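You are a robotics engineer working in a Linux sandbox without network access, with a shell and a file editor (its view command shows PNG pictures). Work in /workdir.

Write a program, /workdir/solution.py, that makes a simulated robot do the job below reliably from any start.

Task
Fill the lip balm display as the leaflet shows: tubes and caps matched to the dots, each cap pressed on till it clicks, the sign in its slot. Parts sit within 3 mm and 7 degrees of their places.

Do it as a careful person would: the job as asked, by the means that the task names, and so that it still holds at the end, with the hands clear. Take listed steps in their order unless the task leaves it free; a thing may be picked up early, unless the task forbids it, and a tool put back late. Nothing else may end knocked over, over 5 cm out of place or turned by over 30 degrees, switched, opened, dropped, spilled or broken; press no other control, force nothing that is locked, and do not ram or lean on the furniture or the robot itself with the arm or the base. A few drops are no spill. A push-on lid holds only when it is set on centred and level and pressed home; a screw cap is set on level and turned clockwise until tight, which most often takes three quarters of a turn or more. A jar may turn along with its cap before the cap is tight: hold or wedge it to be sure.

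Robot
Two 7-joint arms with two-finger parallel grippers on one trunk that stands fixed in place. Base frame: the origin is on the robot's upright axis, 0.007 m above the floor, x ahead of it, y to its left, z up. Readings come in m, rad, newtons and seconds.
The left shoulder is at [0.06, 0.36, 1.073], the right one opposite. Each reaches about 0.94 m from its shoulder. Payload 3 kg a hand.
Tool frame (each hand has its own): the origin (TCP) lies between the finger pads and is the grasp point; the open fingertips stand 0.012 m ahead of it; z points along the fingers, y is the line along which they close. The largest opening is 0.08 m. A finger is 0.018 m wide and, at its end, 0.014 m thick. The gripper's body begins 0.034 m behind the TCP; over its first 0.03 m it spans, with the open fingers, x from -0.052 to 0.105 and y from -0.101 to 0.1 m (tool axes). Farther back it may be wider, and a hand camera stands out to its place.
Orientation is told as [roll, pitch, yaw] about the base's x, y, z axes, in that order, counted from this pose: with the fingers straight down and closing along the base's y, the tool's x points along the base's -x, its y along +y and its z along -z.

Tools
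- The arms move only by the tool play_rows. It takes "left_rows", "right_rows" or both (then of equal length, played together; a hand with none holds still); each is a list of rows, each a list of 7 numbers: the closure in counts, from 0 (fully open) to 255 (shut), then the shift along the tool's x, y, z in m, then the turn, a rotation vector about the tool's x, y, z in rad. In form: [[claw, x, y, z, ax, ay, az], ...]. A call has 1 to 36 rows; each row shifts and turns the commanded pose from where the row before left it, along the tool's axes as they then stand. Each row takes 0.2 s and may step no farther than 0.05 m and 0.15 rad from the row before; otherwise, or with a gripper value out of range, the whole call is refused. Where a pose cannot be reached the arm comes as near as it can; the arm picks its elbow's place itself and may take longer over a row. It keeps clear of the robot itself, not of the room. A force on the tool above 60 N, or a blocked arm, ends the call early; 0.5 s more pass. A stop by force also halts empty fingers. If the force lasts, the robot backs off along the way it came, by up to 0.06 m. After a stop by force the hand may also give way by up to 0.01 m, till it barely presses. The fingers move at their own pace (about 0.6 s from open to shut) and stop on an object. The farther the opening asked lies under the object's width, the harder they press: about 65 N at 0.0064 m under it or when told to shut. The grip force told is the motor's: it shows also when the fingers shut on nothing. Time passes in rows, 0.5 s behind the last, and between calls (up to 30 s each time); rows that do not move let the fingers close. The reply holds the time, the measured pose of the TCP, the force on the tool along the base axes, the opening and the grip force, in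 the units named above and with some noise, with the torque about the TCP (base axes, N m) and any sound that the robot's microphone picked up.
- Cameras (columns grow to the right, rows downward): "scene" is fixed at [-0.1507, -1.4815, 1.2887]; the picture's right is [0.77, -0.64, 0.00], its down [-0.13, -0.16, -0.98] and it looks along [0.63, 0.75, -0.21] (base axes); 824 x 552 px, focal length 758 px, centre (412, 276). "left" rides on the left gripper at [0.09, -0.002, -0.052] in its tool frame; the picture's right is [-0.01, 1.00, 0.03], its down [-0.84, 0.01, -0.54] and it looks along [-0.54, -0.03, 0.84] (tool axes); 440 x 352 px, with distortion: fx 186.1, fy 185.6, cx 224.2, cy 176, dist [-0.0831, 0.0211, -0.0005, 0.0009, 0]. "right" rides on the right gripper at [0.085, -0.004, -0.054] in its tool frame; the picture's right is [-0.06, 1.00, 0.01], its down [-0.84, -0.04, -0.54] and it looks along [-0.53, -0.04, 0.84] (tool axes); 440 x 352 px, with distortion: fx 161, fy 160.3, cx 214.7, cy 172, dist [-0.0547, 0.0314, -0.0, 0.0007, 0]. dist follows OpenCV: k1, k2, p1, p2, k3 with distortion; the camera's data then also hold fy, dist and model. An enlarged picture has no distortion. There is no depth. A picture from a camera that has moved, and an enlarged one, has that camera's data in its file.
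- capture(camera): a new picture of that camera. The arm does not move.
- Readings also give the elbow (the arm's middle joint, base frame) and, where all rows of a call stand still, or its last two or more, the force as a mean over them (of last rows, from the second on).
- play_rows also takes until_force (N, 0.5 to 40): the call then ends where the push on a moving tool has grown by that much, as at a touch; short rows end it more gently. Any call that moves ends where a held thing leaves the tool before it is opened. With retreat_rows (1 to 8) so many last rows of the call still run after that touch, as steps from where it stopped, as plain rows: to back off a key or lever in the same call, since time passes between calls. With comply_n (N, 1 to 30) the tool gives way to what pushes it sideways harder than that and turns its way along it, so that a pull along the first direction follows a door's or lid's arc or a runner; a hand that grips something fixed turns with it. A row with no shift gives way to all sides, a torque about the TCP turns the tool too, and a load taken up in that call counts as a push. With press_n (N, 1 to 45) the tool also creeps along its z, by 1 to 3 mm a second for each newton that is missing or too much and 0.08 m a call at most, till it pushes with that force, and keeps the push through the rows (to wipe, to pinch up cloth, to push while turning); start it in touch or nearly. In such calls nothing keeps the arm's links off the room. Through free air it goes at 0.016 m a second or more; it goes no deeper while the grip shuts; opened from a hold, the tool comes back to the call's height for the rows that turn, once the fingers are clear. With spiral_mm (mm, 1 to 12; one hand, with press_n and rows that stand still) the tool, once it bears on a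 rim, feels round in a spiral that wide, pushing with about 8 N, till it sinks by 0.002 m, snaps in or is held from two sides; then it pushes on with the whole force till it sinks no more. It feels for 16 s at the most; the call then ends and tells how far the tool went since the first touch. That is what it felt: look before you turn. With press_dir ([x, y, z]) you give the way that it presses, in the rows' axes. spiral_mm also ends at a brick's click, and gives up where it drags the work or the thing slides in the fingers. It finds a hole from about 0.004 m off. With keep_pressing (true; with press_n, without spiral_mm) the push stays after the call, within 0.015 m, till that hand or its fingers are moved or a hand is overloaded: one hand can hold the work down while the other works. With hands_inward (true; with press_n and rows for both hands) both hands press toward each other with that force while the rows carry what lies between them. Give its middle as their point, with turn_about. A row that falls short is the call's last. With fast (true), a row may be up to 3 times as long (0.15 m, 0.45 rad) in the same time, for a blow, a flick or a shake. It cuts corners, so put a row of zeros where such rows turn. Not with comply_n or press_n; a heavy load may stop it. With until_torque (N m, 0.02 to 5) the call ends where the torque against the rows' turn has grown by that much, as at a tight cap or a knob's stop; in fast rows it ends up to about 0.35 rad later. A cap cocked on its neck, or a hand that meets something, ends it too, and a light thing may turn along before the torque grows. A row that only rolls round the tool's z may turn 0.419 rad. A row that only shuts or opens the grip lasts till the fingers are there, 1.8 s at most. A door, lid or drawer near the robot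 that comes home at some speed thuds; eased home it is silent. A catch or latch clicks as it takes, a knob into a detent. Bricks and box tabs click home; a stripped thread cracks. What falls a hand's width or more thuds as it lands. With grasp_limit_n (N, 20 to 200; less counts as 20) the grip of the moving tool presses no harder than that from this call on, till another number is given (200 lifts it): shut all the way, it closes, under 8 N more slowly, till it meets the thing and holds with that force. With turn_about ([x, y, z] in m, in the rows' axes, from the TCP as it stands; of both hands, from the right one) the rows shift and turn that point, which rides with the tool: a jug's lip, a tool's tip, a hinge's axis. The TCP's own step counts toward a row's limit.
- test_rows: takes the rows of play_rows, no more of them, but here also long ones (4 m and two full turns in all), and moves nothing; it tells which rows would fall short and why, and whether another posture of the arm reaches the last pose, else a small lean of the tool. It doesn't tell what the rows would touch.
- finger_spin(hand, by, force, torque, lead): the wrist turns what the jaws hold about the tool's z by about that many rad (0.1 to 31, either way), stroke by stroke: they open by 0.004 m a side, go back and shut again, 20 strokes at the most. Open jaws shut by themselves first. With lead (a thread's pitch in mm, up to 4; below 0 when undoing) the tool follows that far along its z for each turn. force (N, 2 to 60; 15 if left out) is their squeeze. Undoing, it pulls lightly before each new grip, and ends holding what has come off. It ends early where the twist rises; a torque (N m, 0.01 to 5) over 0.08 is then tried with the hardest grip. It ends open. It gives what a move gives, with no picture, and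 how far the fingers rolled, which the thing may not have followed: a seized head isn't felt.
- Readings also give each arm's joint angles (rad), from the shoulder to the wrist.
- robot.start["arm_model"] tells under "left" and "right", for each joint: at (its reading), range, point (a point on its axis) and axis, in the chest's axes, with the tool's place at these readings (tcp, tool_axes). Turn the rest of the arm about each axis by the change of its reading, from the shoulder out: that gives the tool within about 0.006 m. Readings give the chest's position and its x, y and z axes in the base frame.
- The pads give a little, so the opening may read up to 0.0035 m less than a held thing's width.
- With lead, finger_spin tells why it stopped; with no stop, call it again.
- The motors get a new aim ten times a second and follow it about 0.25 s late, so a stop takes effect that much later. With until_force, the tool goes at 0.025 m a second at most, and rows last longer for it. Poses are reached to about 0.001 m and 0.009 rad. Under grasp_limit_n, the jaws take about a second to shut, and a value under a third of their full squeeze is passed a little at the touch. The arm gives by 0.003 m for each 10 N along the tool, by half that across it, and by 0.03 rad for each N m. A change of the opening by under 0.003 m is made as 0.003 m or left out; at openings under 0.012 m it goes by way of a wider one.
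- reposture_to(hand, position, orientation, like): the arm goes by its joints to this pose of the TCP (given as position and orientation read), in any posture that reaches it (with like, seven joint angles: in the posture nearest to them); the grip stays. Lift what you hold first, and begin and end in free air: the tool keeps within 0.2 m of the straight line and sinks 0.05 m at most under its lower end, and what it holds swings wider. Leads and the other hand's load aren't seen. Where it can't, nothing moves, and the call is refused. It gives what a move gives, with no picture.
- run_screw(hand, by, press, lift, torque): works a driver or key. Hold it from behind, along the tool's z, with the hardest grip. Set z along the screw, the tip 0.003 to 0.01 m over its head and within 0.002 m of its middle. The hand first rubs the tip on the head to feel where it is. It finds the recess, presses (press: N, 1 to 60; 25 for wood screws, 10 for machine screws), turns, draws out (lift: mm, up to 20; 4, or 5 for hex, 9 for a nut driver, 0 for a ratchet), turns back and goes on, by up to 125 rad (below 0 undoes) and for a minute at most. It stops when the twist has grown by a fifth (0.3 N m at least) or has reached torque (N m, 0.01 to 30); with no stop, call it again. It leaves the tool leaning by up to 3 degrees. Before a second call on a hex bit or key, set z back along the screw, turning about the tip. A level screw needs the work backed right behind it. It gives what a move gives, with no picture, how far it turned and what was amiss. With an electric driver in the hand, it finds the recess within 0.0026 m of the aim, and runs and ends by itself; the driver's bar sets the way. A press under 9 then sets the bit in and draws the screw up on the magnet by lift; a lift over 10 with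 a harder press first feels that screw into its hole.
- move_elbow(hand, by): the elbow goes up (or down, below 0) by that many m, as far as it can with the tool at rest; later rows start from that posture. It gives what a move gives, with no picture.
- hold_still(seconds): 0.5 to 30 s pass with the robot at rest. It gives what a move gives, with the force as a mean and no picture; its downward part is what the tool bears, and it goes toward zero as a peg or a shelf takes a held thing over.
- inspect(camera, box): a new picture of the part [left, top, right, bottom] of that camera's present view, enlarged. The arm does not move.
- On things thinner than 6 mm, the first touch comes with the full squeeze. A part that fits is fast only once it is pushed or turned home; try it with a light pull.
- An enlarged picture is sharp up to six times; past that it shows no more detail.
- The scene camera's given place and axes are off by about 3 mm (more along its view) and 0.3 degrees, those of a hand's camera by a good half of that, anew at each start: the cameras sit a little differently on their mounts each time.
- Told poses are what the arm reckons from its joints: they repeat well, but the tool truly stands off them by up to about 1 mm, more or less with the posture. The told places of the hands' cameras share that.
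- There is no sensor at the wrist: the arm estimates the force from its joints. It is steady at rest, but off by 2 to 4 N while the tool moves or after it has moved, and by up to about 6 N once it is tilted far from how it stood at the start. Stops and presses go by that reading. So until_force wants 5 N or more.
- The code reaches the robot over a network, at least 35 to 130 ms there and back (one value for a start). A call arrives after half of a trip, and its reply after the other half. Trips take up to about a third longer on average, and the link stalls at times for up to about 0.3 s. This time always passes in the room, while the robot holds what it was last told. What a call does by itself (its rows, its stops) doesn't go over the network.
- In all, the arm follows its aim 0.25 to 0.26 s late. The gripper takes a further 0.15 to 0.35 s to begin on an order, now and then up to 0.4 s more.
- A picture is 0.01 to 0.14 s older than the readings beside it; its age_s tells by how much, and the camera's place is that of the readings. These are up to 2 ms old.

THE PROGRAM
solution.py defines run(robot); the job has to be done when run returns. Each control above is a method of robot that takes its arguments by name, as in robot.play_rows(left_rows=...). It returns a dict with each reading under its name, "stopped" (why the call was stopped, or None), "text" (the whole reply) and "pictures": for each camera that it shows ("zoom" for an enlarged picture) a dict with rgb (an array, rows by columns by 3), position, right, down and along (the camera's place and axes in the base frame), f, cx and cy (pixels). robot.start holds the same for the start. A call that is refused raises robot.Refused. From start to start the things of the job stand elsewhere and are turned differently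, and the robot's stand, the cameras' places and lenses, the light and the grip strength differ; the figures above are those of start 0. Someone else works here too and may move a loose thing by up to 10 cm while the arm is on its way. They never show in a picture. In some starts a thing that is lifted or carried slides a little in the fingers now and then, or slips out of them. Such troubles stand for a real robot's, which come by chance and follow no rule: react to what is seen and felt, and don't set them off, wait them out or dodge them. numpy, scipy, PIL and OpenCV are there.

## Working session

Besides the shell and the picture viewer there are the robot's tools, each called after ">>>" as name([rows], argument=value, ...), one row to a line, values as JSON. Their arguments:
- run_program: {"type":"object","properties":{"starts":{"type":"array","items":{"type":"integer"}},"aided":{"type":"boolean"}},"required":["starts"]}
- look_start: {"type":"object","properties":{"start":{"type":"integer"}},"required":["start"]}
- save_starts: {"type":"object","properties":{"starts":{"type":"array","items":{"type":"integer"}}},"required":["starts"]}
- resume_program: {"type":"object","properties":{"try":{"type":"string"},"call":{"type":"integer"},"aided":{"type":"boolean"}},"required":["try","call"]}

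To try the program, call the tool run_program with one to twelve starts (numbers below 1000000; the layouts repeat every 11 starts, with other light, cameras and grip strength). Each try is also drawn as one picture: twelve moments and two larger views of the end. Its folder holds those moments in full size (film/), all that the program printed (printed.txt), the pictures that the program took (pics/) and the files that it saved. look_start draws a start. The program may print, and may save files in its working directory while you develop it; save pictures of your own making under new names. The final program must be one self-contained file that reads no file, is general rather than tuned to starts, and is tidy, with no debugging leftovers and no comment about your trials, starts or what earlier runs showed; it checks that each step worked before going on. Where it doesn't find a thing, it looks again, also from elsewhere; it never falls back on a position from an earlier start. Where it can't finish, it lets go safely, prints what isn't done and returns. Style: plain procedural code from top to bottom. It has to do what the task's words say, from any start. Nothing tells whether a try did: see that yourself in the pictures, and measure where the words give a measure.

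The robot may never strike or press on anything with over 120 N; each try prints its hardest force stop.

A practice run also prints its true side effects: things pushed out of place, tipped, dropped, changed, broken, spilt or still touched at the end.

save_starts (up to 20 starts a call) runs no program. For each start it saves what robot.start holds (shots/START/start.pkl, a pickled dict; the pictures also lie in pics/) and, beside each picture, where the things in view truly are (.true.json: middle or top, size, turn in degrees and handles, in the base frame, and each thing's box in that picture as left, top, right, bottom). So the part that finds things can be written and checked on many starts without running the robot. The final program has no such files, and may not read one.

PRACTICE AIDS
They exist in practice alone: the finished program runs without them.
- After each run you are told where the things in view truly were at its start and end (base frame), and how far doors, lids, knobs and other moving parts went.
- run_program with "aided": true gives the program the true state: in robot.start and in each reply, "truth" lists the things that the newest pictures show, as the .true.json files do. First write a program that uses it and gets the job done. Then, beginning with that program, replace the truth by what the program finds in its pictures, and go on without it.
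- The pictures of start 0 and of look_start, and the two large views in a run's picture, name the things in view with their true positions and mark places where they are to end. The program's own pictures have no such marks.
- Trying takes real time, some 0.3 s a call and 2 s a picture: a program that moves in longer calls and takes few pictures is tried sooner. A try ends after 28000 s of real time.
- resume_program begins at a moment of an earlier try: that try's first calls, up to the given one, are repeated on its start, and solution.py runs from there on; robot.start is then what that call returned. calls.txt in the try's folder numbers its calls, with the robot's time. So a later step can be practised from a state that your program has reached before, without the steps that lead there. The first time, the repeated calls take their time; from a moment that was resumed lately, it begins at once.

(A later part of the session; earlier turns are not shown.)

View /workdir/v/a.png

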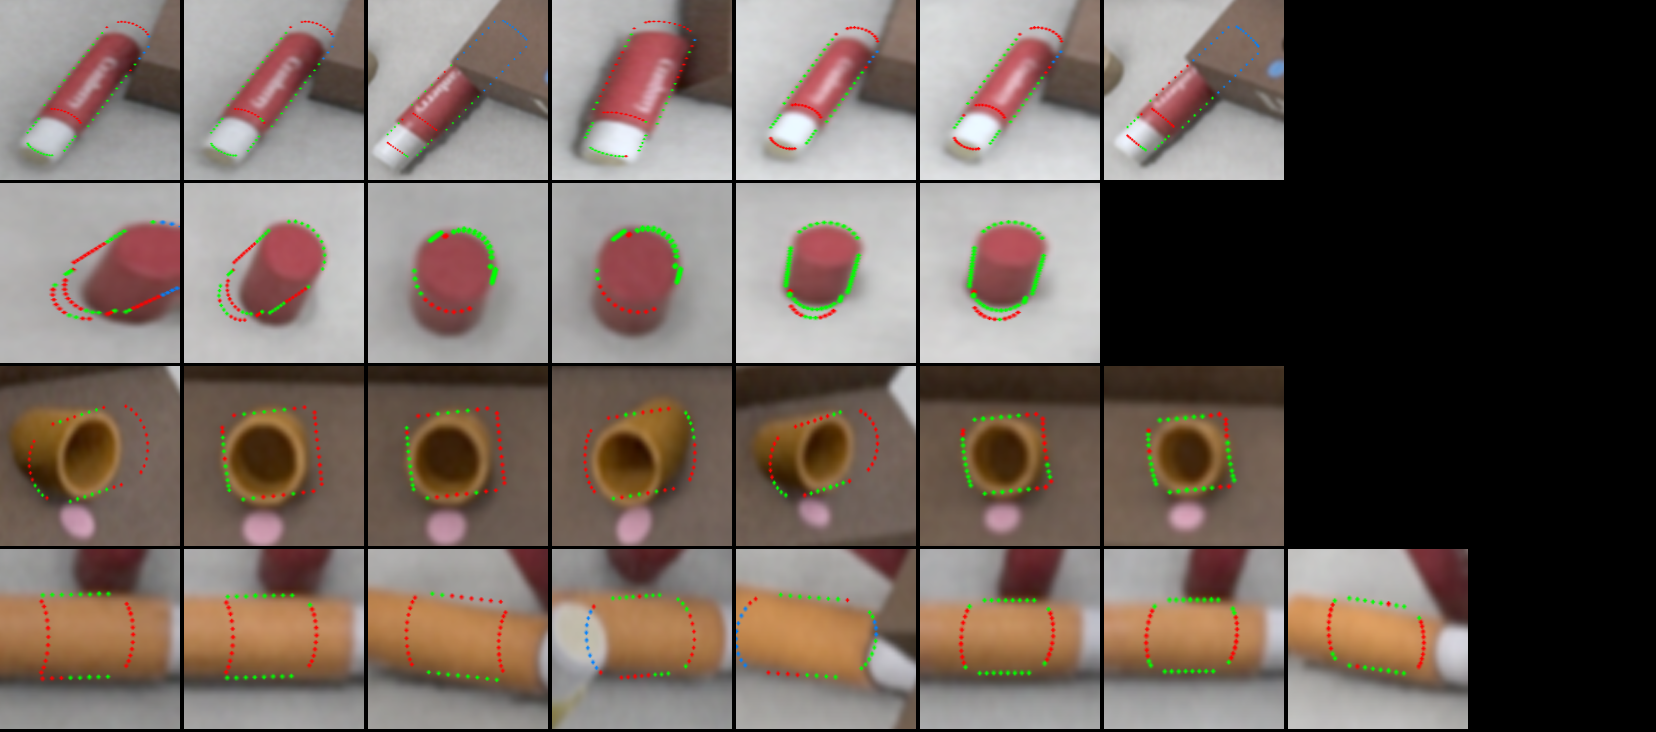

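```bash
cd /workdir && ls && wc -l src/*.py && cat build.sh ed.py && cat src/p1_head.py src/p2_world.py
```

```text
__pycache__
b1.py
build.sh
core.py
dropset.py
e1.py
e2.py
ed.py
geo.py
lg.sh
lib0.py
mkresume.py
off.py
pics
reach.py
runs
sheet.py
shots
snap.py
solution.py
src
src_bak3
src_bak4
src_bak5
start0
summ.py
t_a.py
t_col.py
t_dims.py
t_drop.py
t_find.py
t_hand.py
t_pad.py
t_show.py
t_signplan.py
t_stand.py
t_survey.py
t_tmp.py
t_tmp2.py
t_wide.py
v
  138 src/debug.py
  161 src/p1_head.py
  102 src/p2_world.py
  157 src/p3_motion.py
  336 src/p4_vision.py
  345 src/p5_find.py
  200 src/p6_plan.py
  301 src/p7_parts.py
  165 src/p8_sign.py
   83 src/p9_job.py
 1988 total
#!/bin/bash
cd /workdir
cat src/p[0-9]*.py > core.py
cp core.py solution.py
if [ -n "$1" ]; then cat src/$1.py >> solution.py; fi
python3 -m py_compile solution.py
def sub(f,a,b,n=1):
    f='src/'+f if not f.startswith('src/') else f
    import glob
    f=glob.glob(f+'*')[0]
    s=open(f).read(); assert s.count(a)>=1,(f,a); open(f,'w').write(s.replace(a,b) if n==0 else s.replace(a,b,n))
def func(f,name,new):
    """replace top-level function `name` by the text new"""
    import glob,re
    f=glob.glob('src/'+f+'*')[0]; s=open(f).read()
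    a=s.index(f'\ndef {name}(')+1
    m=re.search(r'\n\n\n(?=def |# ---)',s[a:]); b=a+m.start() if m else len(s)-1
    new=new.strip('\n')
    if not new: open(f,'w').write(s[:a]+s[b+3:]); return
    open(f,'w').write(s[:a]+new+s[b:])
"""Fill the lip balm display: back row tubes, their caps, front row tubes, their caps, then the sign.

Everything is found with the two hand cameras.  Known shapes are fitted to the edges in enlarged
pictures, grasps are chosen for reach and clearance, and each step is looked at or felt afterwards.
A step that goes wrong raises RuntimeError; the robot then lets go safely, looks again and repeats it.

A pose is a pair (position, axes).  A thing is named by a pair (kind, colour).
"""
from itertools import combinations, product

import cv2
import numpy as np
from scipy.spatial.transform import Rotation

MM = 0.001
DEG = np.pi / 180
UP = np.array([0.0, 0.0, 1.0])
FINGERS_DOWN = np.diag([-1.0, 1.0, -1.0])

# Colours as (hue in degrees, half width of the hue band, saturation from, saturation to).
COLOURS = {
    "red": (354, 17, 0.48, 1.1), "orange": (28, 12, 0.56, 1.1), "yellow": (53, 12, 0.52, 1.1),
    "green": (142, 32, 0.27, 1.1), "blue": (213, 17, 0.36, 1.1), "purple": (260, 22, 0.27, 1.1),
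    "pink": (326, 24, 0.20, 0.48), "stripe": (160, 32, 0.17, 1.1),
}
BACK_ROW = ("red", "orange", "yellow", "green")
FRONT_ROW = ("blue", "purple", "pink")
SIGN, STAND = ("sign", "stripe"), ("stand", "wooden")
LEAFLET_STEPS = [[(kind, colour) for colour in row] for row in (BACK_ROW, FRONT_ROW) for kind in ("tube", "cap")]
LEAFLET_STEPS.append([SIGN])

# The kit's nominal shapes in mm.  All of them are multiplied by one scale, which is measured.
# Stand frame: x toward its back, y to the left, z up from the mat.
HOLES = {"red": (10, 66, 47), "orange": (10, 22, 47), "yellow": (10, -22, 47), "green": (10, -66, 47),
         "blue": (-34, 44, 32), "purple": (-34, 0, 32), "pink": (-34, -44, 32)}
HOLE_RADIUS, HOLE_DEPTH, DOT_RADIUS, DOT_AHEAD = 8.45, 20.0, 4.0, 16.3
STAND_BLOCKS = (((-60, -90, 0), (60, 90, 32)), ((-14, -90, 0), (32.6, 90, 47)), ((38.2, -79, 0), (57.8, 79, 59)))
SLOT_X, SLOT_TOP, SLOT_DEPTH, SLOT_HALF_WIDTH, SLOT_HALF_LENGTH = 48.0, 59.0, 18.0, 2.8, 71.0
TUBE_RADIUS, TUBE_BODY, TUBE_LENGTH, FOOT_CHAMFER, NECK_RADIUS, NECK_CHAMFER = 8.05, 50.0, 64.0, 1.0, 6.7, 1.4
CAP_RADIUS, CAP_LENGTH, CAP_CHAMFER, CAP_PROUD = 8.25, 19.5, 1.0, 2.0
SIGN_HALF_LENGTH, SIGN_HEIGHT, SIGN_STRIPE, SIGN_THICKNESS = 70.0, 88.0, 6.0, 2.0
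RADIUS = {"tube": TUBE_RADIUS, "cap": CAP_RADIUS, "sign": SIGN_THICKNESS / 2}
LENGTH = {"tube": TUBE_LENGTH, "cap": CAP_LENGTH, "sign": SIGN_HEIGHT}
COLOURED_LENGTH = {"tube": TUBE_BODY, "cap": CAP_LENGTH}

# The hand in the tool frame, in mm.  A finger's y counts from its pad's face.
PAD_HALF_WIDTH, PAD_BACK, PAD_FRONT, PAD_THICKNESS, PAD_MIDDLE = 8.7, -5.27, 10.27, 10.15, 3.4
FINGER_BOXES = (((-9, 0, -6), (9, 14.5, 12.2)), ((-10, 4, -15), (10, 21, -6)), ((-11, 8, -34), (11, 26.5, -15)))
BODY_BOXES = (((-15, -101, -46), (15, 101, -34)), ((-22, -103, -110), (22, 103, -46)),
              ((-50, -90, -230), (50, 90, -110)), ((-52, -16, -80), (-27, 16, -36)), ((20, -6, -88), (72, 6, -58)))

# Grasps: the pads' height on a part (nominal mm), and how much wider than the part the fingers open.
GRASP_HEIGHTS = {"tube": (44, 49), "cap": (14,)}
PICK_SPARE, RELEASE_SPARE, SIGN_OPENING, SIGN_PICK_OPENING = 8 * MM, 5 * MM, 22 * MM, 34 * MM
PINCH_HEIGHT, HOLDER_PLAY, HANDOVER_COST = SIGN_HEIGHT - 16.0, 5 * DEG, 5.0

# Where the hands go (x, |y|, z) to search the work top, with the band of x that they look at from there,
# and the corners of the area in which things are looked for.
LOOKOUTS = (((0.63, 0.16, 1.02), (0.67, 0.92)), ((0.73, 0.28, 1.0), (0.67, 0.92)),
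            ((0.56, 0.22, 1.03), (0.52, 0.78)), ((0.76, 0.15, 1.03), (0.70, 0.98)), ((0.64, 0.42, 1.04), (0.55, 0.95)))
WORK_AREA = (0.45, -0.62), (0.96, 0.62)

# How far an arm's two long links may be stretched; they span 0.719 m.
REACH = 0.712

arms = {}
world = {}


# ---------------------------------------------------------------- geometry

def unit(vectors):
    return vectors / np.maximum(np.linalg.norm(vectors, axis=-1, keepdims=True), 1e-12)


def turn(rotation_vector):
    return Rotation.from_rotvec(rotation_vector).as_matrix()


def yawed(angle):
    cos, sin = np.cos(angle), np.sin(angle)
    return np.array([[cos, -sin, 0.0], [sin, cos, 0.0], [0.0, 0.0, 1.0]])


def yaw_of(axes):
    return np.arctan2(axes[1, 0], axes[0, 0])


def wrap(angle):
    return (angle + np.pi) % (2 * np.pi) - np.pi


def angle_between(a, b):
    return np.arctan2(np.linalg.norm(np.cross(a, b)), a @ b)


def rotation_between(a, b):
    """The shortest turn that takes direction a to direction b; a half turn goes about x."""
    return turn(unit(np.cross(a, b) + (1e-10, 0, 0)) * angle_between(a, b))


def direction(slant, heading):
    """The direction that leans from upright by slant, toward heading."""
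    return np.array([np.sin(slant) * np.cos(heading), np.sin(slant) * np.sin(heading), np.cos(slant)])


def is_upright(pose):
    return pose[1][2, 2] > np.cos(10 * DEG)


def tool_axes(yaw, tilt=0.0):
    """Fingers down and closing level, then tilted about the closing line; above zero lowers the camera."""
    return yawed(yaw) @ turn([0.0, -tilt, 0.0]) @ FINGERS_DOWN


def size(nominal_mm):
    return np.asarray(nominal_mm, float) * MM * world["scale"]


def placed(pose, nominal_mm):
    """A point of a thing, given in the thing's own nominal millimetres, in the base frame."""
    return pose[0] + size(nominal_mm) @ pose[1].T


def shifted(pose, by):
    return pose[0] + by, pose[1]


def drawn_back(tool, distance):
    return shifted(tool, -distance * tool[1][:, 2])


def turned_about(pose, point, rotation_vector):
    change = turn(rotation_vector)
    return point + change @ (pose[0] - point), change @ pose[1]


def in_frame(frame, pose):
    return frame[1].T @ (pose[0] - frame[0]), frame[1].T @ pose[1]


def from_frame(frame, pose):
    return frame[0] + frame[1] @ pose[0], frame[1] @ pose[1]


def tool_holding(pose, in_hand):
    """Where the tool is when the thing that it holds is at this pose."""
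    axes = pose[1] @ in_hand[1].T
    return pose[0] - axes @ in_hand[0], axes


def corners(low, high):
    return np.array(list(product(*zip(low, high))), float)


def middle_of(thing, pose):
    return placed(pose, (0, 0, LENGTH[thing[0]] / 2))


def named(thing):
    return thing[0] if thing in (SIGN, STAND) else f"{thing[1]} {thing[0]}"


# ---------------------------------------------------------------- what stands where
# world["loose"] holds the poses of the things that lie about, world["done"] names those in their places.

def seat_of(thing):
    """A thing's pose in the finished display."""
    if thing == SIGN:
        point = (SLOT_X, 0, SLOT_TOP - SLOT_DEPTH)
    else:
        point = np.add(HOLES[thing[1]], (0, 0, TUBE_BODY * (thing[0] == "cap") - HOLE_DEPTH))
    return placed(world["stand"], point), world["stand"][1]


def held_pose(arm):
    return from_frame(arm["at"], arm["in_hand"])


def known_poses():
    poses = {**world["loose"], **{thing: seat_of(thing) for thing in world["done"]}}
    for arm in arms.values():
        if arm["held"]:
            poses[arm["held"]] = held_pose(arm)
    return poses


def bounds_of(thing):
    """The corners of a thing's bounding box in its own nominal millimetres."""
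    if thing == STAND:
        return corners(STAND_BLOCKS[0][0], (*STAND_BLOCKS[0][1][:2], SLOT_TOP))
    radius = RADIUS[thing[0]]
    half = SIGN_HALF_LENGTH if thing == SIGN else radius
    return corners((-radius, -half, 0), (radius, half, LENGTH[thing[0]]))


def solids(*left_out):
    """The known things as beads (x, y, z, radius) for the round ones and boxes (pose, low, high) for the rest."""
    beads, boxes = [np.zeros((0, 4))], []
    if world["stand"] and STAND not in left_out:
        boxes += [(world["stand"], size(low), size(high)) for low, high in STAND_BLOCKS]
    for thing, pose in known_poses().items():
        if thing == SIGN and thing not in left_out:
            boxes.append((pose, *size(bounds_of(SIGN)[[0, -1]])))
        elif thing not in left_out:
            levels = np.linspace(5.5, LENGTH[thing[0]] - 5.5, int(LENGTH[thing[0]] / 6))
            centres = placed(pose, levels[:, None] * UP)
            beads.append(np.c_[centres, np.full(len(levels), size(RADIUS[thing[0]]))])
    return np.concatenate(beads), boxes


def box_spots(pose, low, high, spacing, radius=0.0):
    """Rows of (x, y, z, radius) that fill a box."""
    steps = (np.linspace(*each) for each in zip(low, high, ((high - low) / spacing).astype(int) + 2))
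    points = pose[0] + np.array(list(product(*steps))) @ pose[1].T
    return np.c_[points, np.full(len(points), radius)]


def obstacles(near, *left_out):
    """The known things around a point as rows of (x, y, z, radius)."""
    beads, boxes = solids(*left_out)
    spots = np.concatenate([beads] + [box_spots(*box, (0.007, 0.007, 0.025)) for box in boxes])
    return spots[(np.linalg.norm(spots[:, :2] - near[:2], axis=1) < 0.19) & (spots[:, 2] > world["mat"] + MM)]


def hand_boxes(width):
    """The fingers (the first six) and the hand's body as boxes (low, high) in the tool frame."""
    finger = np.multiply(FINGER_BOXES, MM) + [0, width / 2, 0]
    return np.concatenate([finger, np.sort(finger * [1, -1, 1], axis=1), np.multiply(BODY_BOXES, MM)])


def boxes_with_camera(arm, width):
    camera = arm["camera_place"] + (0.004, 0, -0.005)
    return np.concatenate([hand_boxes(width), [[camera - 0.015, camera + 0.015]]])


def hidden_test(*left_out):
    """A function that tells which points a view cannot see for the hands and the other known things."""
    beads, boxes = solids(*left_out)

    def hidden(view, points):
        sight, to_beads = points - view["eye"], beads[:, :3] - view["eye"]
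        distance = np.linalg.norm(sight, axis=1, keepdims=True)
        along = sight / distance @ to_beads.T
        near = np.sum(to_beads ** 2, axis=1) - along ** 2 < (beads[:, 3] + 0.5 * MM) ** 2
        poses, lows, highs = zip(*boxes, *view["hands"])
        origins, axes = (np.array(each) for each in zip(*poses))
        starts, ways = (view["eye"] - origins)[:, None] @ axes, sight @ axes + 1e-9
        a, b = (np.array(lows)[:, None] - starts) / ways, (np.array(highs)[:, None] - starts) / ways
        enters, leaves = np.minimum(a, b).max(axis=2), np.maximum(a, b).min(axis=2)
        return (np.any(near & (along > 0) & (along < distance + 4 * MM), axis=1)
                | np.any((enters < leaves) & (leaves > 0) & (enters < 0.995), axis=0))

    return hidden


def support_height(points):
    """The height of the mat or the stand under each point."""
    local = (points - world["stand"][0]) @ world["stand"][1]
    height = np.zeros(len(points))
    for low, high in size(STAND_BLOCKS):
        height[np.all((local[:, :2] > low[:2]) & (local[:, :2] < high[:2]), axis=1)] = high[2]
    return world["mat"] + height
```

```bash
cd /workdir && cat src/p3_motion.py
```

```text
# ---------------------------------------------------------------- moving the arms
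# An arm's "aim" is its commanded pose, "at" its measured one.  "held" names the thing in its fingers,
# and "in_hand" is that thing's pose in the tool frame.

def note(reply):
    for name, arm in arms.items():
        axes = Rotation.from_euler("xyz", reply[name + "_orientation"]).as_matrix() @ FINGERS_DOWN
        arm["at"] = np.array(reply[name + "_position"], float), axes
        arm["width"], arm["force"] = reply[name + "_width"], np.array(reply[name + "_ft_force"], float)
    world["clicks"] += "snap" in reply["text"] or "click" in reply["text"]


def start_arms(robot):
    start = robot.start
    for name, side in (("left", 1), ("right", -1)):
        shoulder = np.add(start["chest position"], start["arm_model"][name]["point"][0])
        arms[name] = {"name": name, "side": side, "shoulder": shoulder, "claw": 0, "held": None,
                      "white": np.ones(3), "camera_shift": np.zeros(3)}
    note(start)
    for name, arm in arms.items():
        picture = start["pictures"][name]
        arm["aim"] = arm["at"]
        arm["camera_place"], arm["camera_axes"] = in_frame(arm["at"], camera_pose(picture))
        arm["lens"] = np.array([[picture["f"], 0, picture["cx"]],
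                                [0, picture.get("fy", picture["f"]), picture["cy"]], [0, 0, 1]], float)
        arm["distortion"] = np.array(picture.get("dist", [0] * 5), float)
        arm["picture_size"] = np.array(picture["rgb"].shape[1::-1])


def other_arm(arm):
    return arms["left" if arm["name"] == "right" else "right"]


def play(robot, arm, poses, step=0.046, still=0, **options):
    """Move through the poses in rows no longer than step.  Returns why the arm stopped early, or None."""
    rows, here = [], arm["aim"]
    for pose in poses:
        shift, turning = pose[0] - here[0], Rotation.from_matrix(here[1].T @ pose[1]).as_rotvec()
        count = int(max(np.linalg.norm(shift) / step, np.linalg.norm(turning) / 0.14)) + 1
        for i in range(count):
            axes = here[1] @ turn(turning * i / count)
            rows.append([arm["claw"], *(shift @ axes / count).tolist(), *(turning / count).tolist()])
        here = pose
    rows += [[arm["claw"], 0, 0, 0, 0, 0, 0]] * still
    arm["aim"] = here
    for first in range(0, len(rows), 36):
        reply = robot.play_rows(**{arm["name"] + "_rows": rows[first:first + 36]}, **options)
        note(reply)
        if reply["stopped"]:
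            break
    if reply["stopped"] or np.linalg.norm(arm["force"]) < 7:
        if np.linalg.norm(arm["at"][0] - here[0]) > 0.6 * MM:
            arm["aim"] = arm["at"][0], here[1]
        if Rotation.from_matrix(here[1].T @ arm["at"][1]).magnitude() > 0.025:
            arm["aim"] = arm["at"]
    if arm["held"] and (arm["width"] < 0.3 * size(RADIUS[arm["held"][0]]) or "left the tool" in reply["text"]):
        lost, arm["held"] = arm["held"], None
        raise RuntimeError(f"the {named(lost)} is no longer between the fingers")
    return reply["stopped"]


def move(robot, arm, poses, step=0.046):
    """A move through free air, which ends at rest on the last pose."""
    for _ in range(3):
        stopped = play(robot, arm, poses, step, still=2)
        if stopped:
            raise RuntimeError(f"the {arm['name']} arm was stopped: {stopped}")
        miss = np.linalg.norm(arm["at"][0] - poses[-1][0])
        if miss < 1.5 * MM:
            return
        poses = poses[-1:]
    if miss > 5 * MM:
        raise RuntimeError(f"the {arm['name']} arm fell {miss / MM:.0f} mm short")


def lower_till_touch(robot, arm, distance, force):
    """Go straight down by at most this distance.  Returns whether something was touched."""
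    return bool(play(robot, arm, [shifted(arm["aim"], -distance * UP)], 0.004, until_force=force))


def rise(robot, arm, distance):
    move(robot, arm, [shifted(arm["aim"], distance * UP)], 0.02)


def wrist_turn(arm, pose):
    """The tool's turn about its own axis as the middle of the wrist's range and the angle from there."""
    outward = pose[0] - arm["shoulder"]
    middle = np.arctan2(outward[1], outward[0]) - arm["side"] * 45 * DEG
    level = rotation_between(pose[1][:, 2], -UP) @ pose[1] @ FINGERS_DOWN
    return middle, wrap(yaw_of(level) - middle)


def stretch(arm, point, pointing):
    """How far the arm's two long links must reach for this place of the tool."""
    wrist = point - 0.207 * pointing - arm["shoulder"]
    along = wrist @ pointing
    return np.hypot(np.sqrt(max(wrist @ wrist - along ** 2, 0)) - 0.088, along)


def raised_to(arm, pose, height):
    """The pose lifted to this height, and drawn toward the shoulder if it would be out of reach there."""
    pose = shifted(pose, max(height - pose[0][2], 0) * UP)
    for _ in range(25):
        if stretch(arm, pose[0], pose[1][:, 2]) > REACH:
            pose = shifted(pose, 0.003 * unit((arm["shoulder"] - pose[0]) * (1, 1, 0)))
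    return pose


def lifted_clear(arm, pose):
    """The pose lifted so far that the hand and its load pass over whatever stands near it."""
    thing = arm["held"]
    if thing in (None, SIGN):
        hanging = np.linalg.norm(arm["in_hand"][0]) if thing else 0.045
        return raised_to(arm, pose, world["mat"] + (0.15 if thing or SIGN in world["done"] else 0.12) + hanging)
    hand = [box_spots(pose, *box, 0.04)[:, :3] for box in boxes_with_camera(arm, arm["width"])]
    points = np.concatenate(hand + [placed(from_frame(pose, arm["in_hand"]), bounds_of(thing))])
    spots = obstacles(pose[0], thing)
    near = np.linalg.norm(points[:, None, :2] - spots[:, :2], axis=2) < 0.04
    tallest = np.max(near * (spots[:, 2] + spots[:, 3]), axis=1, initial=world["mat"] + size(TUBE_LENGTH))
    return raised_to(arm, pose, pose[0][2] + np.max(tallest - points[:, 2]) + 0.014)


def travel(robot, arm, pose):
    """Go up till clear and across to above the pose, turning the wrist the way that it can."""
    step = 0.025 if arm["held"] else 0.045
    start, end = lifted_clear(arm, arm["aim"]), lifted_clear(arm, pose)
    first, last = sum(wrist_turn(arm, start)), sum(wrist_turn(arm, end))
    turning = abs(last - first) + angle_between(start[1][:, 2], end[1][:, 2])
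    count = int(max(np.linalg.norm(end[0] - start[0]) / step, turning / 0.135)) + 1
    path = [raised_to(arm, arm["aim"], min(arm["aim"][0][2] + 0.04, start[0][2])), start, start]
    for share in np.arange(1, count) / count:
        pointing = unit(start[1][:, 2] + share * (end[1][:, 2] - start[1][:, 2]))
        axes = rotation_between(-UP, pointing) @ tool_axes(first + share * (last - first))
        path.append(lifted_clear(arm, (start[0] + share * (end[0] - start[0]), axes)))
    move(robot, arm, path + [end], step + MM)


def park(robot, arm):
    place = np.array([0.50, arm["side"] * 0.40, 1.04])
    if np.linalg.norm(arm["at"][0] - place) > 0.01:
        travel(robot, arm, (place, tool_axes(0)))


def claw_for(width):
    return int(np.clip(round(255 * (1 - width / 0.08)), 0, 255))


def set_fingers(robot, arm, width, **options):
    """Open or shut the fingers where the hand stands and wait till they are there."""
    arm["claw"] = claw_for(width)
    for _ in range(4):
        before = arm["width"]
        play(robot, arm, [], still=3, **options)
        if abs(arm["width"] - width) < 1.5 * MM or abs(arm["width"] - before) < 0.3 * MM:
            break
```

```bash
cd /workdir && cat src/p4_vision.py
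```

```text
# ---------------------------------------------------------------- pictures

def camera_pose(picture):
    left, _, right = np.linalg.svd(np.array([picture["right"], picture["down"], picture["along"]], float).T)
    return np.array(picture["position"], float), left @ right


def make_view(arm, picture):
    """A picture with its corrected camera, where the hands were at that moment, and its colours."""
    camera = camera_pose(picture)
    tool = tool_holding(camera, (arm["camera_place"], arm["camera_axes"]))
    view = {"eye": camera[0] + tool[1] @ arm["camera_shift"], "axes": camera[1], "f": float(picture["f"]),
            "centre": np.array([picture["cx"], picture["cy"]], float), "arm": arm, "tool": tool,
            "hands": [(each["at"], *box) for each in arms.values()
                      for box in hand_boxes(each["width"] + (0 if each["held"] else 2 * MM))],
            "raw": cv2.GaussianBlur(picture["rgb"].astype(np.float32), (0, 0), 0.8)}
    set_colours(view)
    return view


def set_colours(view):
    view["rgb"] = view["raw"] / np.float32(view["arm"]["white"])
    view["hsv"], view["maps"] = cv2.cvtColor(view["rgb"], cv2.COLOR_RGB2HSV), {}


def look(robot, arm, points, margin=0.01):
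    """An enlarged picture from the hand's camera that frames these points with a margin (m) around them."""
    eye, axes = from_frame(arm["at"], (arm["camera_place"], arm["camera_axes"]))
    local = (np.reshape(points, (-1, 3)) - eye) @ axes
    depth = np.maximum(local[:, 2:], 0.02)
    flat = np.clip(np.concatenate([local[:, :2] - margin, local[:, :2] + margin]) / np.tile(depth, (2, 1)), -1.4, 1.4)
    pixels = cv2.projectPoints(np.c_[flat, np.ones(len(flat))], np.zeros(3), np.zeros(3),
                               arm["lens"], arm["distortion"])[0][:, 0]
    full = arm["picture_size"]
    low, high = np.clip(pixels.min(axis=0), 0, full), np.clip(pixels.max(axis=0), 0, full)
    half = full / 2 * np.clip(np.max((high - low) / full), 0.17, 0.99)
    middle = np.clip((low + high) / 2, half, full - half)
    reply = robot.inspect(camera=arm["name"], box=np.r_[middle - half, middle + half].astype(int).tolist())
    return make_view(arm, reply["pictures"]["zoom"])


def project(view, points):
    local = (points - view["eye"]) @ view["axes"]
    return view["centre"] + view["f"] * local[..., :2] / np.maximum(local[..., 2:], 0.005)


def rays(view, pixels):
    flat = (np.asarray(pixels, float) - view["centre"]) / view["f"]
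    return np.concatenate([flat, np.ones_like(flat[..., :1])], axis=-1) @ view["axes"].T


def on_level(view, pixels, height):
    ray = rays(view, pixels)
    return view["eye"] + ray * ((height - view["eye"][2]) / np.minimum(ray[..., 2:], -0.01))


def pixels_per_metre(view, point):
    return view["f"] / max((point - view["eye"]) @ view["axes"][:, 2], 0.01)


def in_picture(view, pixels, margin=0):
    height, width = view["rgb"].shape[:2]
    return np.all((pixels >= margin) & (pixels <= np.array([width, height]) - 1 - margin), axis=-1)


def sample(image, pixels):
    pixels = np.float32(pixels)
    return cv2.remap(image, pixels[..., 0], pixels[..., 1], cv2.INTER_LINEAR, borderMode=cv2.BORDER_REPLICATE)


def colour_map(view, colour):
    """How well each pixel matches one of the kit's colours, from 0 to 1."""
    if colour not in view["maps"]:
        hue, half_width, least, most = COLOURS[colour]
        h, s, v = cv2.split(view["hsv"])
        off = np.abs((h - hue + 180) % 360 - 180)
        match = np.clip((half_width - off) / 6 + 0.5, 0, 1) * np.clip((s - least) / 0.14 + 0.5, 0, 1)
        view["maps"][colour] = match * np.clip((most - s) / 0.06 + 0.5, 0, 1) * np.clip((v - 12) / 12, 0, 1)
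    return view["maps"][colour]


def colour_mask(view, colour):
    """The pixels of a colour, leaving out broad areas such as a wooden top of a similar shade."""
    if (colour, "mask") not in view["maps"]:
        mask = colour_map(view, colour) > 0.5
        if colour in ("orange", "yellow"):
            span = int(0.04 * view["f"] / max(view["eye"][2] - world["mat"], 0.1)) | 1
            saturation = view["hsv"][..., 1]
            broad = cv2.morphologyEx(cv2.medianBlur(saturation, 5), cv2.MORPH_OPEN, np.ones((span, span), np.uint8))
            mask &= saturation > broad + 0.1
        view["maps"][colour, "mask"] = cv2.morphologyEx(np.uint8(mask), cv2.MORPH_OPEN, np.ones((2, 2), np.uint8))
    return view["maps"][colour, "mask"]


def blobs(view, colour, least=6):
    """The connected patches of a colour, each as an array of pixels."""
    count, labels, stats, _ = cv2.connectedComponentsWithStats(colour_mask(view, colour))
    biggest = sorted(range(1, count), key=lambda i: -stats[i, cv2.CC_STAT_AREA])[:25]
    return [np.argwhere(labels == i)[:, ::-1].astype(float) for i in biggest if stats[i, cv2.CC_STAT_AREA] >= least]


def balance_white(view):
    """Take the pale mat, which fills most of the work area, as the camera's white."""
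    height, width = view["raw"].shape[:2]
    spots = on_level(view, np.dstack(np.meshgrid(np.arange(width), np.arange(height))), world["mat"])
    pixels = view["raw"][(np.abs(spots[..., 0] - 0.76) < 0.1) & (np.abs(spots[..., 1]) < 0.3)]
    palest = pixels.min(axis=1)
    white = np.median(pixels[palest >= np.median(palest)], axis=0)
    view["arm"]["white"] = white / white.mean()
    set_colours(view)


# ---------------------------------------------------------------- fitting outlines to edges
# An outline is a list of strokes (points, outward directions, what lies inside, directions along it).
# What lies inside is a colour's name, "dark", "light" or "any".

def line(start, end, outward, inside, count):
    points = np.linspace(start, end, count)
    return points, np.tile(outward, (count, 1)), inside, np.tile(unit(points[-1] - points[0]), (count, 1))


def arc(centre, a, b, radius, angles, inside, outward=None):
    spokes = np.cos(angles)[:, None] * a + np.sin(angles)[:, None] * b
    along = -np.sin(angles)[:, None] * a + np.cos(angles)[:, None] * b
    return centre + radius * spokes, spokes if outward is None else np.broadcast_to(outward, spokes.shape), inside, along


def find_edges(view, pixels, normals, inside, reach, sheen):
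    """Along each normal, the offset in pixels of the best edge of the wanted kind, and whether there is one.

    A glossy part may show its colour only from sheen pixels inside its edge.
    """
    steps = np.arange(-np.ceil(reach) - 3, np.ceil(reach) + 3.1, 0.5)
    track = pixels[:, None] + steps[:, None] * normals[:, None]
    side = normals[:, None, ::-1] * [1.2, -1.2]
    strip = (sample(view["rgb"], track) + sample(view["rgb"], track + side) + sample(view["rgb"], track - side)) / 3
    change = strip[:, 8:-4] - strip[:, 4:-8]
    strength = np.linalg.norm(change, axis=2)
    if inside in COLOURS:
        deep, within, beyond = (sample(colour_map(view, inside), track[:, 6:-6] + away * normals[:, None])
                                for away in (-sheen, -3, 3))
        fitting = np.clip(np.maximum(deep, within) - beyond, 0, 1)
    elif inside == "any":
        fitting = np.ones_like(strength)
    else:
        fitting = (change.sum(axis=2) > 0) == (inside == "dark")
    offsets = steps[6:-6]
    peak = np.zeros_like(strength, bool)
    peak[:, 1:-1] = (strength[:, 1:-1] >= strength[:, :-2]) & (strength[:, 1:-1] > strength[:, 2:])
    contrast = strength / (strip[:, 6:-6].mean(axis=2) + 40)
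    score = peak * fitting * np.minimum(contrast, 0.5) * (contrast > 0.045) * np.exp(-0.7 * (offsets / reach) ** 2)
    best = np.clip(score.argmax(axis=1), 1, len(offsets) - 2)
    rows = np.arange(len(best))
    before, at, after = strength[rows, best - 1], strength[rows, best], strength[rows, best + 1]
    fine = np.clip((after - before) / np.maximum(2 * (2 * at - before - after), 1e-6), -1, 1)
    return offsets[best] + 0.5 * fine, score[rows, best] > 0.015


def match_outline(view, strokes, reach, hidden):
    """For the outline's points: the normals, the edges' places, which are in sight and which have an edge."""
    points, outward, along = (np.concatenate([stroke[i] for stroke in strokes]) for i in (0, 1, 3))
    insides = np.concatenate([[stroke[2]] * len(stroke[0]) for stroke in strokes])
    pixels = project(view, points)
    normals = unit(project(view, points + 1e-4 * along) - pixels)[:, ::-1] * [1, -1]
    normals *= np.where(np.sum(normals * (project(view, points + 1e-4 * outward) - pixels), axis=1) < 0, -1, 1)[:, None]
    in_sight = in_picture(view, pixels, 4) & ~hidden(view, points)
    offsets, found = np.zeros(len(points)), np.zeros(len(points), bool)
    sheen = max(1.5 * MM * pixels_per_metre(view, points[0]), 3)
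    for inside in set(insides[in_sight]):
        chosen = in_sight & (insides == inside)
        offsets[chosen], found[chosen] = find_edges(view, pixels[chosen], normals[chosen], inside, reach, sheen)
    return normals, pixels + offsets[:, None] * normals, in_sight, found


def fit_outline(views, outline, spread, search, hidden):
    """Adjust the numbers that outline(numbers, view) takes, from zero, till it lies on the pictures' edges.

    spread says how far each number is expected to be off, search how far (m) to look for edges at first.
    Returns the numbers, the share of the visible outline that lies on an edge, and that many points.
    """
    spread = np.asarray(spread, float)
    free = np.flatnonzero(spread > 0)
    numbers = np.zeros(len(spread))

    def pixels_of(values, view):
        return project(view, np.concatenate([stroke[0] for stroke in outline(values, view)]))

    for narrowing in (1.0, 0.7, 0.45, 0.25, 0.1, 0.0):
        misses, slopes, widths, visible = [], [], [], 0
        for view in views:
            strokes = outline(numbers, view)
            # Misses count in pixels, or in quarter millimetres where the pixels are finer than that.
            pixel = 1 / pixels_per_metre(view, strokes[0][0][0])
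            grain = max(0.25 * MM / pixel, 1.0)
            reach = float(np.clip(search * narrowing / pixel / grain, 3, 45))
            normals, edges, in_sight, found = match_outline(view, strokes, reach * grain, hidden)
            normals, now = normals / grain, pixels_of(numbers, view)
            moved = [pixels_of(numbers + 0.01 * spread * (np.arange(len(spread)) == i), view) for i in free]
            slopes.append(np.array([100 * np.sum(normals * (then - now), axis=1) for then in moved]).T[found])
            misses.append(np.sum(normals * (edges - now), axis=1)[found])
            widths.append(np.full(found.sum(), reach))
            visible += in_sight.sum()
        miss, slope, width = np.concatenate(misses), np.concatenate(slopes), np.concatenate(widths)
        step = np.zeros(len(free))
        for tightening in (0.6, 0.4, 0.25, 0.15, 0.1):
            tolerance = np.maximum(width * tightening, 0.7)
            weight = 1 / (1 + ((miss - slope @ step) / tolerance) ** 2) ** 2 / np.maximum(tolerance, 1.0) ** 2
            step = np.linalg.solve((slope.T * weight) @ slope + np.eye(len(free)),
                                   (slope.T * weight) @ miss - numbers[free] / spread[free])
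        numbers[free] += step * spread[free]
    good = int(np.sum(np.abs(miss - slope @ step) < 1.3))
    return numbers, good / max(visible, 1), good


def fit_pose(views, thing, pose, shift, turning, search, pivot=(0, 0, 0)):
    """Refine a thing's pose.  shift is the expected error along the base axes, turning that about its own."""
    centre, hidden = placed(pose, pivot), hidden_test(thing, ("tube", thing[1]))
    inner = placed(pose, np.linspace(bounds_of(thing), bounds_of(thing).mean(axis=0), 3).reshape(-1, 3))
    views = [view for view in views if in_picture(view, project(view, inner)).any()]
    if not views:
        return pose, 0.0

    def adjusted(numbers):
        return shifted(turned_about(pose, centre, pose[1] @ numbers[3:]), numbers[:3])

    spread = [*np.broadcast_to(shift, 3), *np.broadcast_to(turning, 3)]
    numbers, share, count = fit_outline(views, lambda n, view: outline_of(thing, adjusted(n), view, pose),
                                        spread, search, hidden)
    return adjusted(numbers), share if count >= 15 else 0.0


# ---------------------------------------------------------------- the shapes' outlines

def pad_outline(tool, width):
    """The pads' edges as the hand's own camera sees them."""
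    strokes, x = [], PAD_HALF_WIDTH
    for side in (-1, 1):
        inner, short, outer = side * (width / 2 / MM + np.array([1.5, PAD_THICKNESS - 1, PAD_THICKNESS]))
        strokes += [line([x, outer, PAD_BACK + 1], [x, outer, PAD_FRONT - 3], [0, side, 0], "dark", 10),
                    line([-x, inner, PAD_BACK], [-x, short, PAD_BACK], [-1, 0, -1], "dark", 8),
                    line([x, inner, PAD_FRONT], [x, short, PAD_FRONT], [0, 0, 1], "dark", 8)]
    return [(tool[0] + points @ tool[1].T * MM, outward @ tool[1].T, inside, along @ tool[1].T)
            for points, outward, inside, along in strokes]


def stand_outline(pose):
    """The dots, the empty holes, the slot and the upper edges of the blocks."""
    x, y, _ = pose[1].T
    circle = np.linspace(0, 2 * np.pi, 16, endpoint=False)
    strokes = []
    for colour, hole in HOLES.items():
        strokes.append(arc(placed(pose, hole) - size(DOT_AHEAD) * x, x, y, size(DOT_RADIUS), circle, colour))
        if ("tube", colour) not in world["done"]:
            strokes.append(arc(placed(pose, hole), x, y, size(HOLE_RADIUS), circle, "dark"))
    for (front, right, _), (back, left, top) in STAND_BLOCKS:
        ends = placed(pose, [(front, right + 5, top), (front, left - 5, top)])
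        strokes.append(line(*ends, -x, "any", 12))
        for side in (left, right):
            ends = placed(pose, [(front + 3, side, top), (min(back - 3, front + 42), side, top)])
            strokes.append(line(*ends, y, "any", 5))
    for side in (-1, 1):
        edge, end = SLOT_X + side * SLOT_HALF_WIDTH, side * SLOT_HALF_LENGTH
        strokes.append(line(*placed(pose, [(edge, -68, SLOT_TOP), (edge, 68, SLOT_TOP)]), side * x, "dark", 12))
        ends = placed(pose, [(SLOT_X - 1.5, end, SLOT_TOP), (SLOT_X + 1.5, end, SLOT_TOP)])
        strokes.append(line(*ends, side * y, "dark", 3))
    return strokes


def round_outline(pose, view, radius, low, high, inside, chamfers, count):
    """The silhouette of a cylinder that runs from low to high along the pose's z.

    chamfers tells how much each end's rim is cut back, or None to leave that end out.
    """
    axis = pose[1][:, 2]
    to_eye = view["eye"] - pose[0]
    facing = to_eye - axis * (to_eye @ axis)
    a, b = unit(facing), np.cross(axis, unit(facing))
    grazing = np.arccos(min(size(radius) / max(np.linalg.norm(facing), 1e-6), 1.0))
    strokes = []
    for side in (-1, 1):
        spoke = np.cos(grazing) * a + side * np.sin(grazing) * b
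        foot = pose[0] + size(radius) * spoke
        strokes.append(line(foot + axis * size(low + 2), foot + axis * size(high - 2.5), spoke, inside, count))
    for cut, level, way in zip(chamfers, (low, high), (-1, 1)):
        if cut is not None:
            elevation = np.arctan2(way * (to_eye @ axis - size(level)), np.linalg.norm(facing))
            rim = (level - way * cut, radius) if abs(elevation) > 45 * DEG else (level, radius - cut)
            # At a low angle a coloured end mirrors the room, so that the colour stops at its near rim.
            far_rim = elevation > (22 * DEG if inside in COLOURS else 0)
            angles = np.linspace(-1.0, 1.0, 11) + np.pi * far_rim
            strokes.append(arc(pose[0] + axis * size(rim[0]), a, b, size(rim[1]), angles, inside, way * axis))
    return strokes


def tube_outline(pose, view, colour):
    axis = pose[1][:, 2]
    facing = unit(np.cross(np.cross(axis, view["eye"] - pose[0]), axis))
    collar = arc(placed(pose, (0, 0, TUBE_BODY)), facing, np.cross(axis, facing), size(NECK_RADIUS),
                 np.linspace(-0.9, 0.9, 11), colour, axis)
    body = round_outline(pose, view, TUBE_RADIUS, 0, TUBE_BODY, colour, (FOOT_CHAMFER, None), 14)
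    neck = round_outline(pose, view, NECK_RADIUS, TUBE_BODY + 2, TUBE_LENGTH, "any", (None, NECK_CHAMFER), 5)
    return body + [collar] + neck


def shows_face(view, pose):
    """Whether the sign at this pose is seen from far enough round to show its green stripe."""
    return abs(unit(view["eye"] - placed(pose, (0, 0, SIGN_HEIGHT))) @ pose[1][:, 0]) > 0.3


def sign_outline(pose, view, face_on):
    """The sign's green stripe and its other edges, or, seen edge on, the sides of its bright top."""
    x, y, z = pose[1].T
    half, top, low = SIGN_HALF_LENGTH, SIGN_HEIGHT, SIGN_HEIGHT - SIGN_STRIPE
    if not face_on:
        return [line(*placed(pose, [(face, 3 - half, top), (face, half - 3, top)]), face * x, "light", 30)
                for face in (-SIGN_THICKNESS / 2, SIGN_THICKNESS / 2)]
    face = np.sign((view["eye"] - pose[0]) @ x) * SIGN_THICKNESS / 2
    levels = (top, z, "stripe", 24), (low, -z, "stripe", 24), (0, -z, "any", 8)
    strokes = [line(*placed(pose, [(face, 2 - half, level), (face, half - 2, level)]), *rest) for level, *rest in levels]
    for side in (-1, 1):
        for start, end, inside, count in ((low + 1.5, top - 1.5, "stripe", 6), (12, low - 2, "any", 14)):
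            ends = placed(pose, [(face, side * half, start), (face, side * half, end)])
            strokes.append(line(*ends, side * y, inside, count))
    return strokes


def outline_of(thing, pose, view, first_guess):
    """A tube's z runs from its foot, a cap's from its mouth, the sign's from its lower edge (x goes through it)."""
    kind, colour = thing
    if kind == "tube":
        return tube_outline(pose, view, colour)
    if kind == "cap":
        return round_outline(pose, view, CAP_RADIUS, 0, CAP_LENGTH, colour, (0, CAP_CHAMFER), 8)
    return sign_outline(pose, view, shows_face(view, first_guess)) if kind == "sign" else stand_outline(pose)
```

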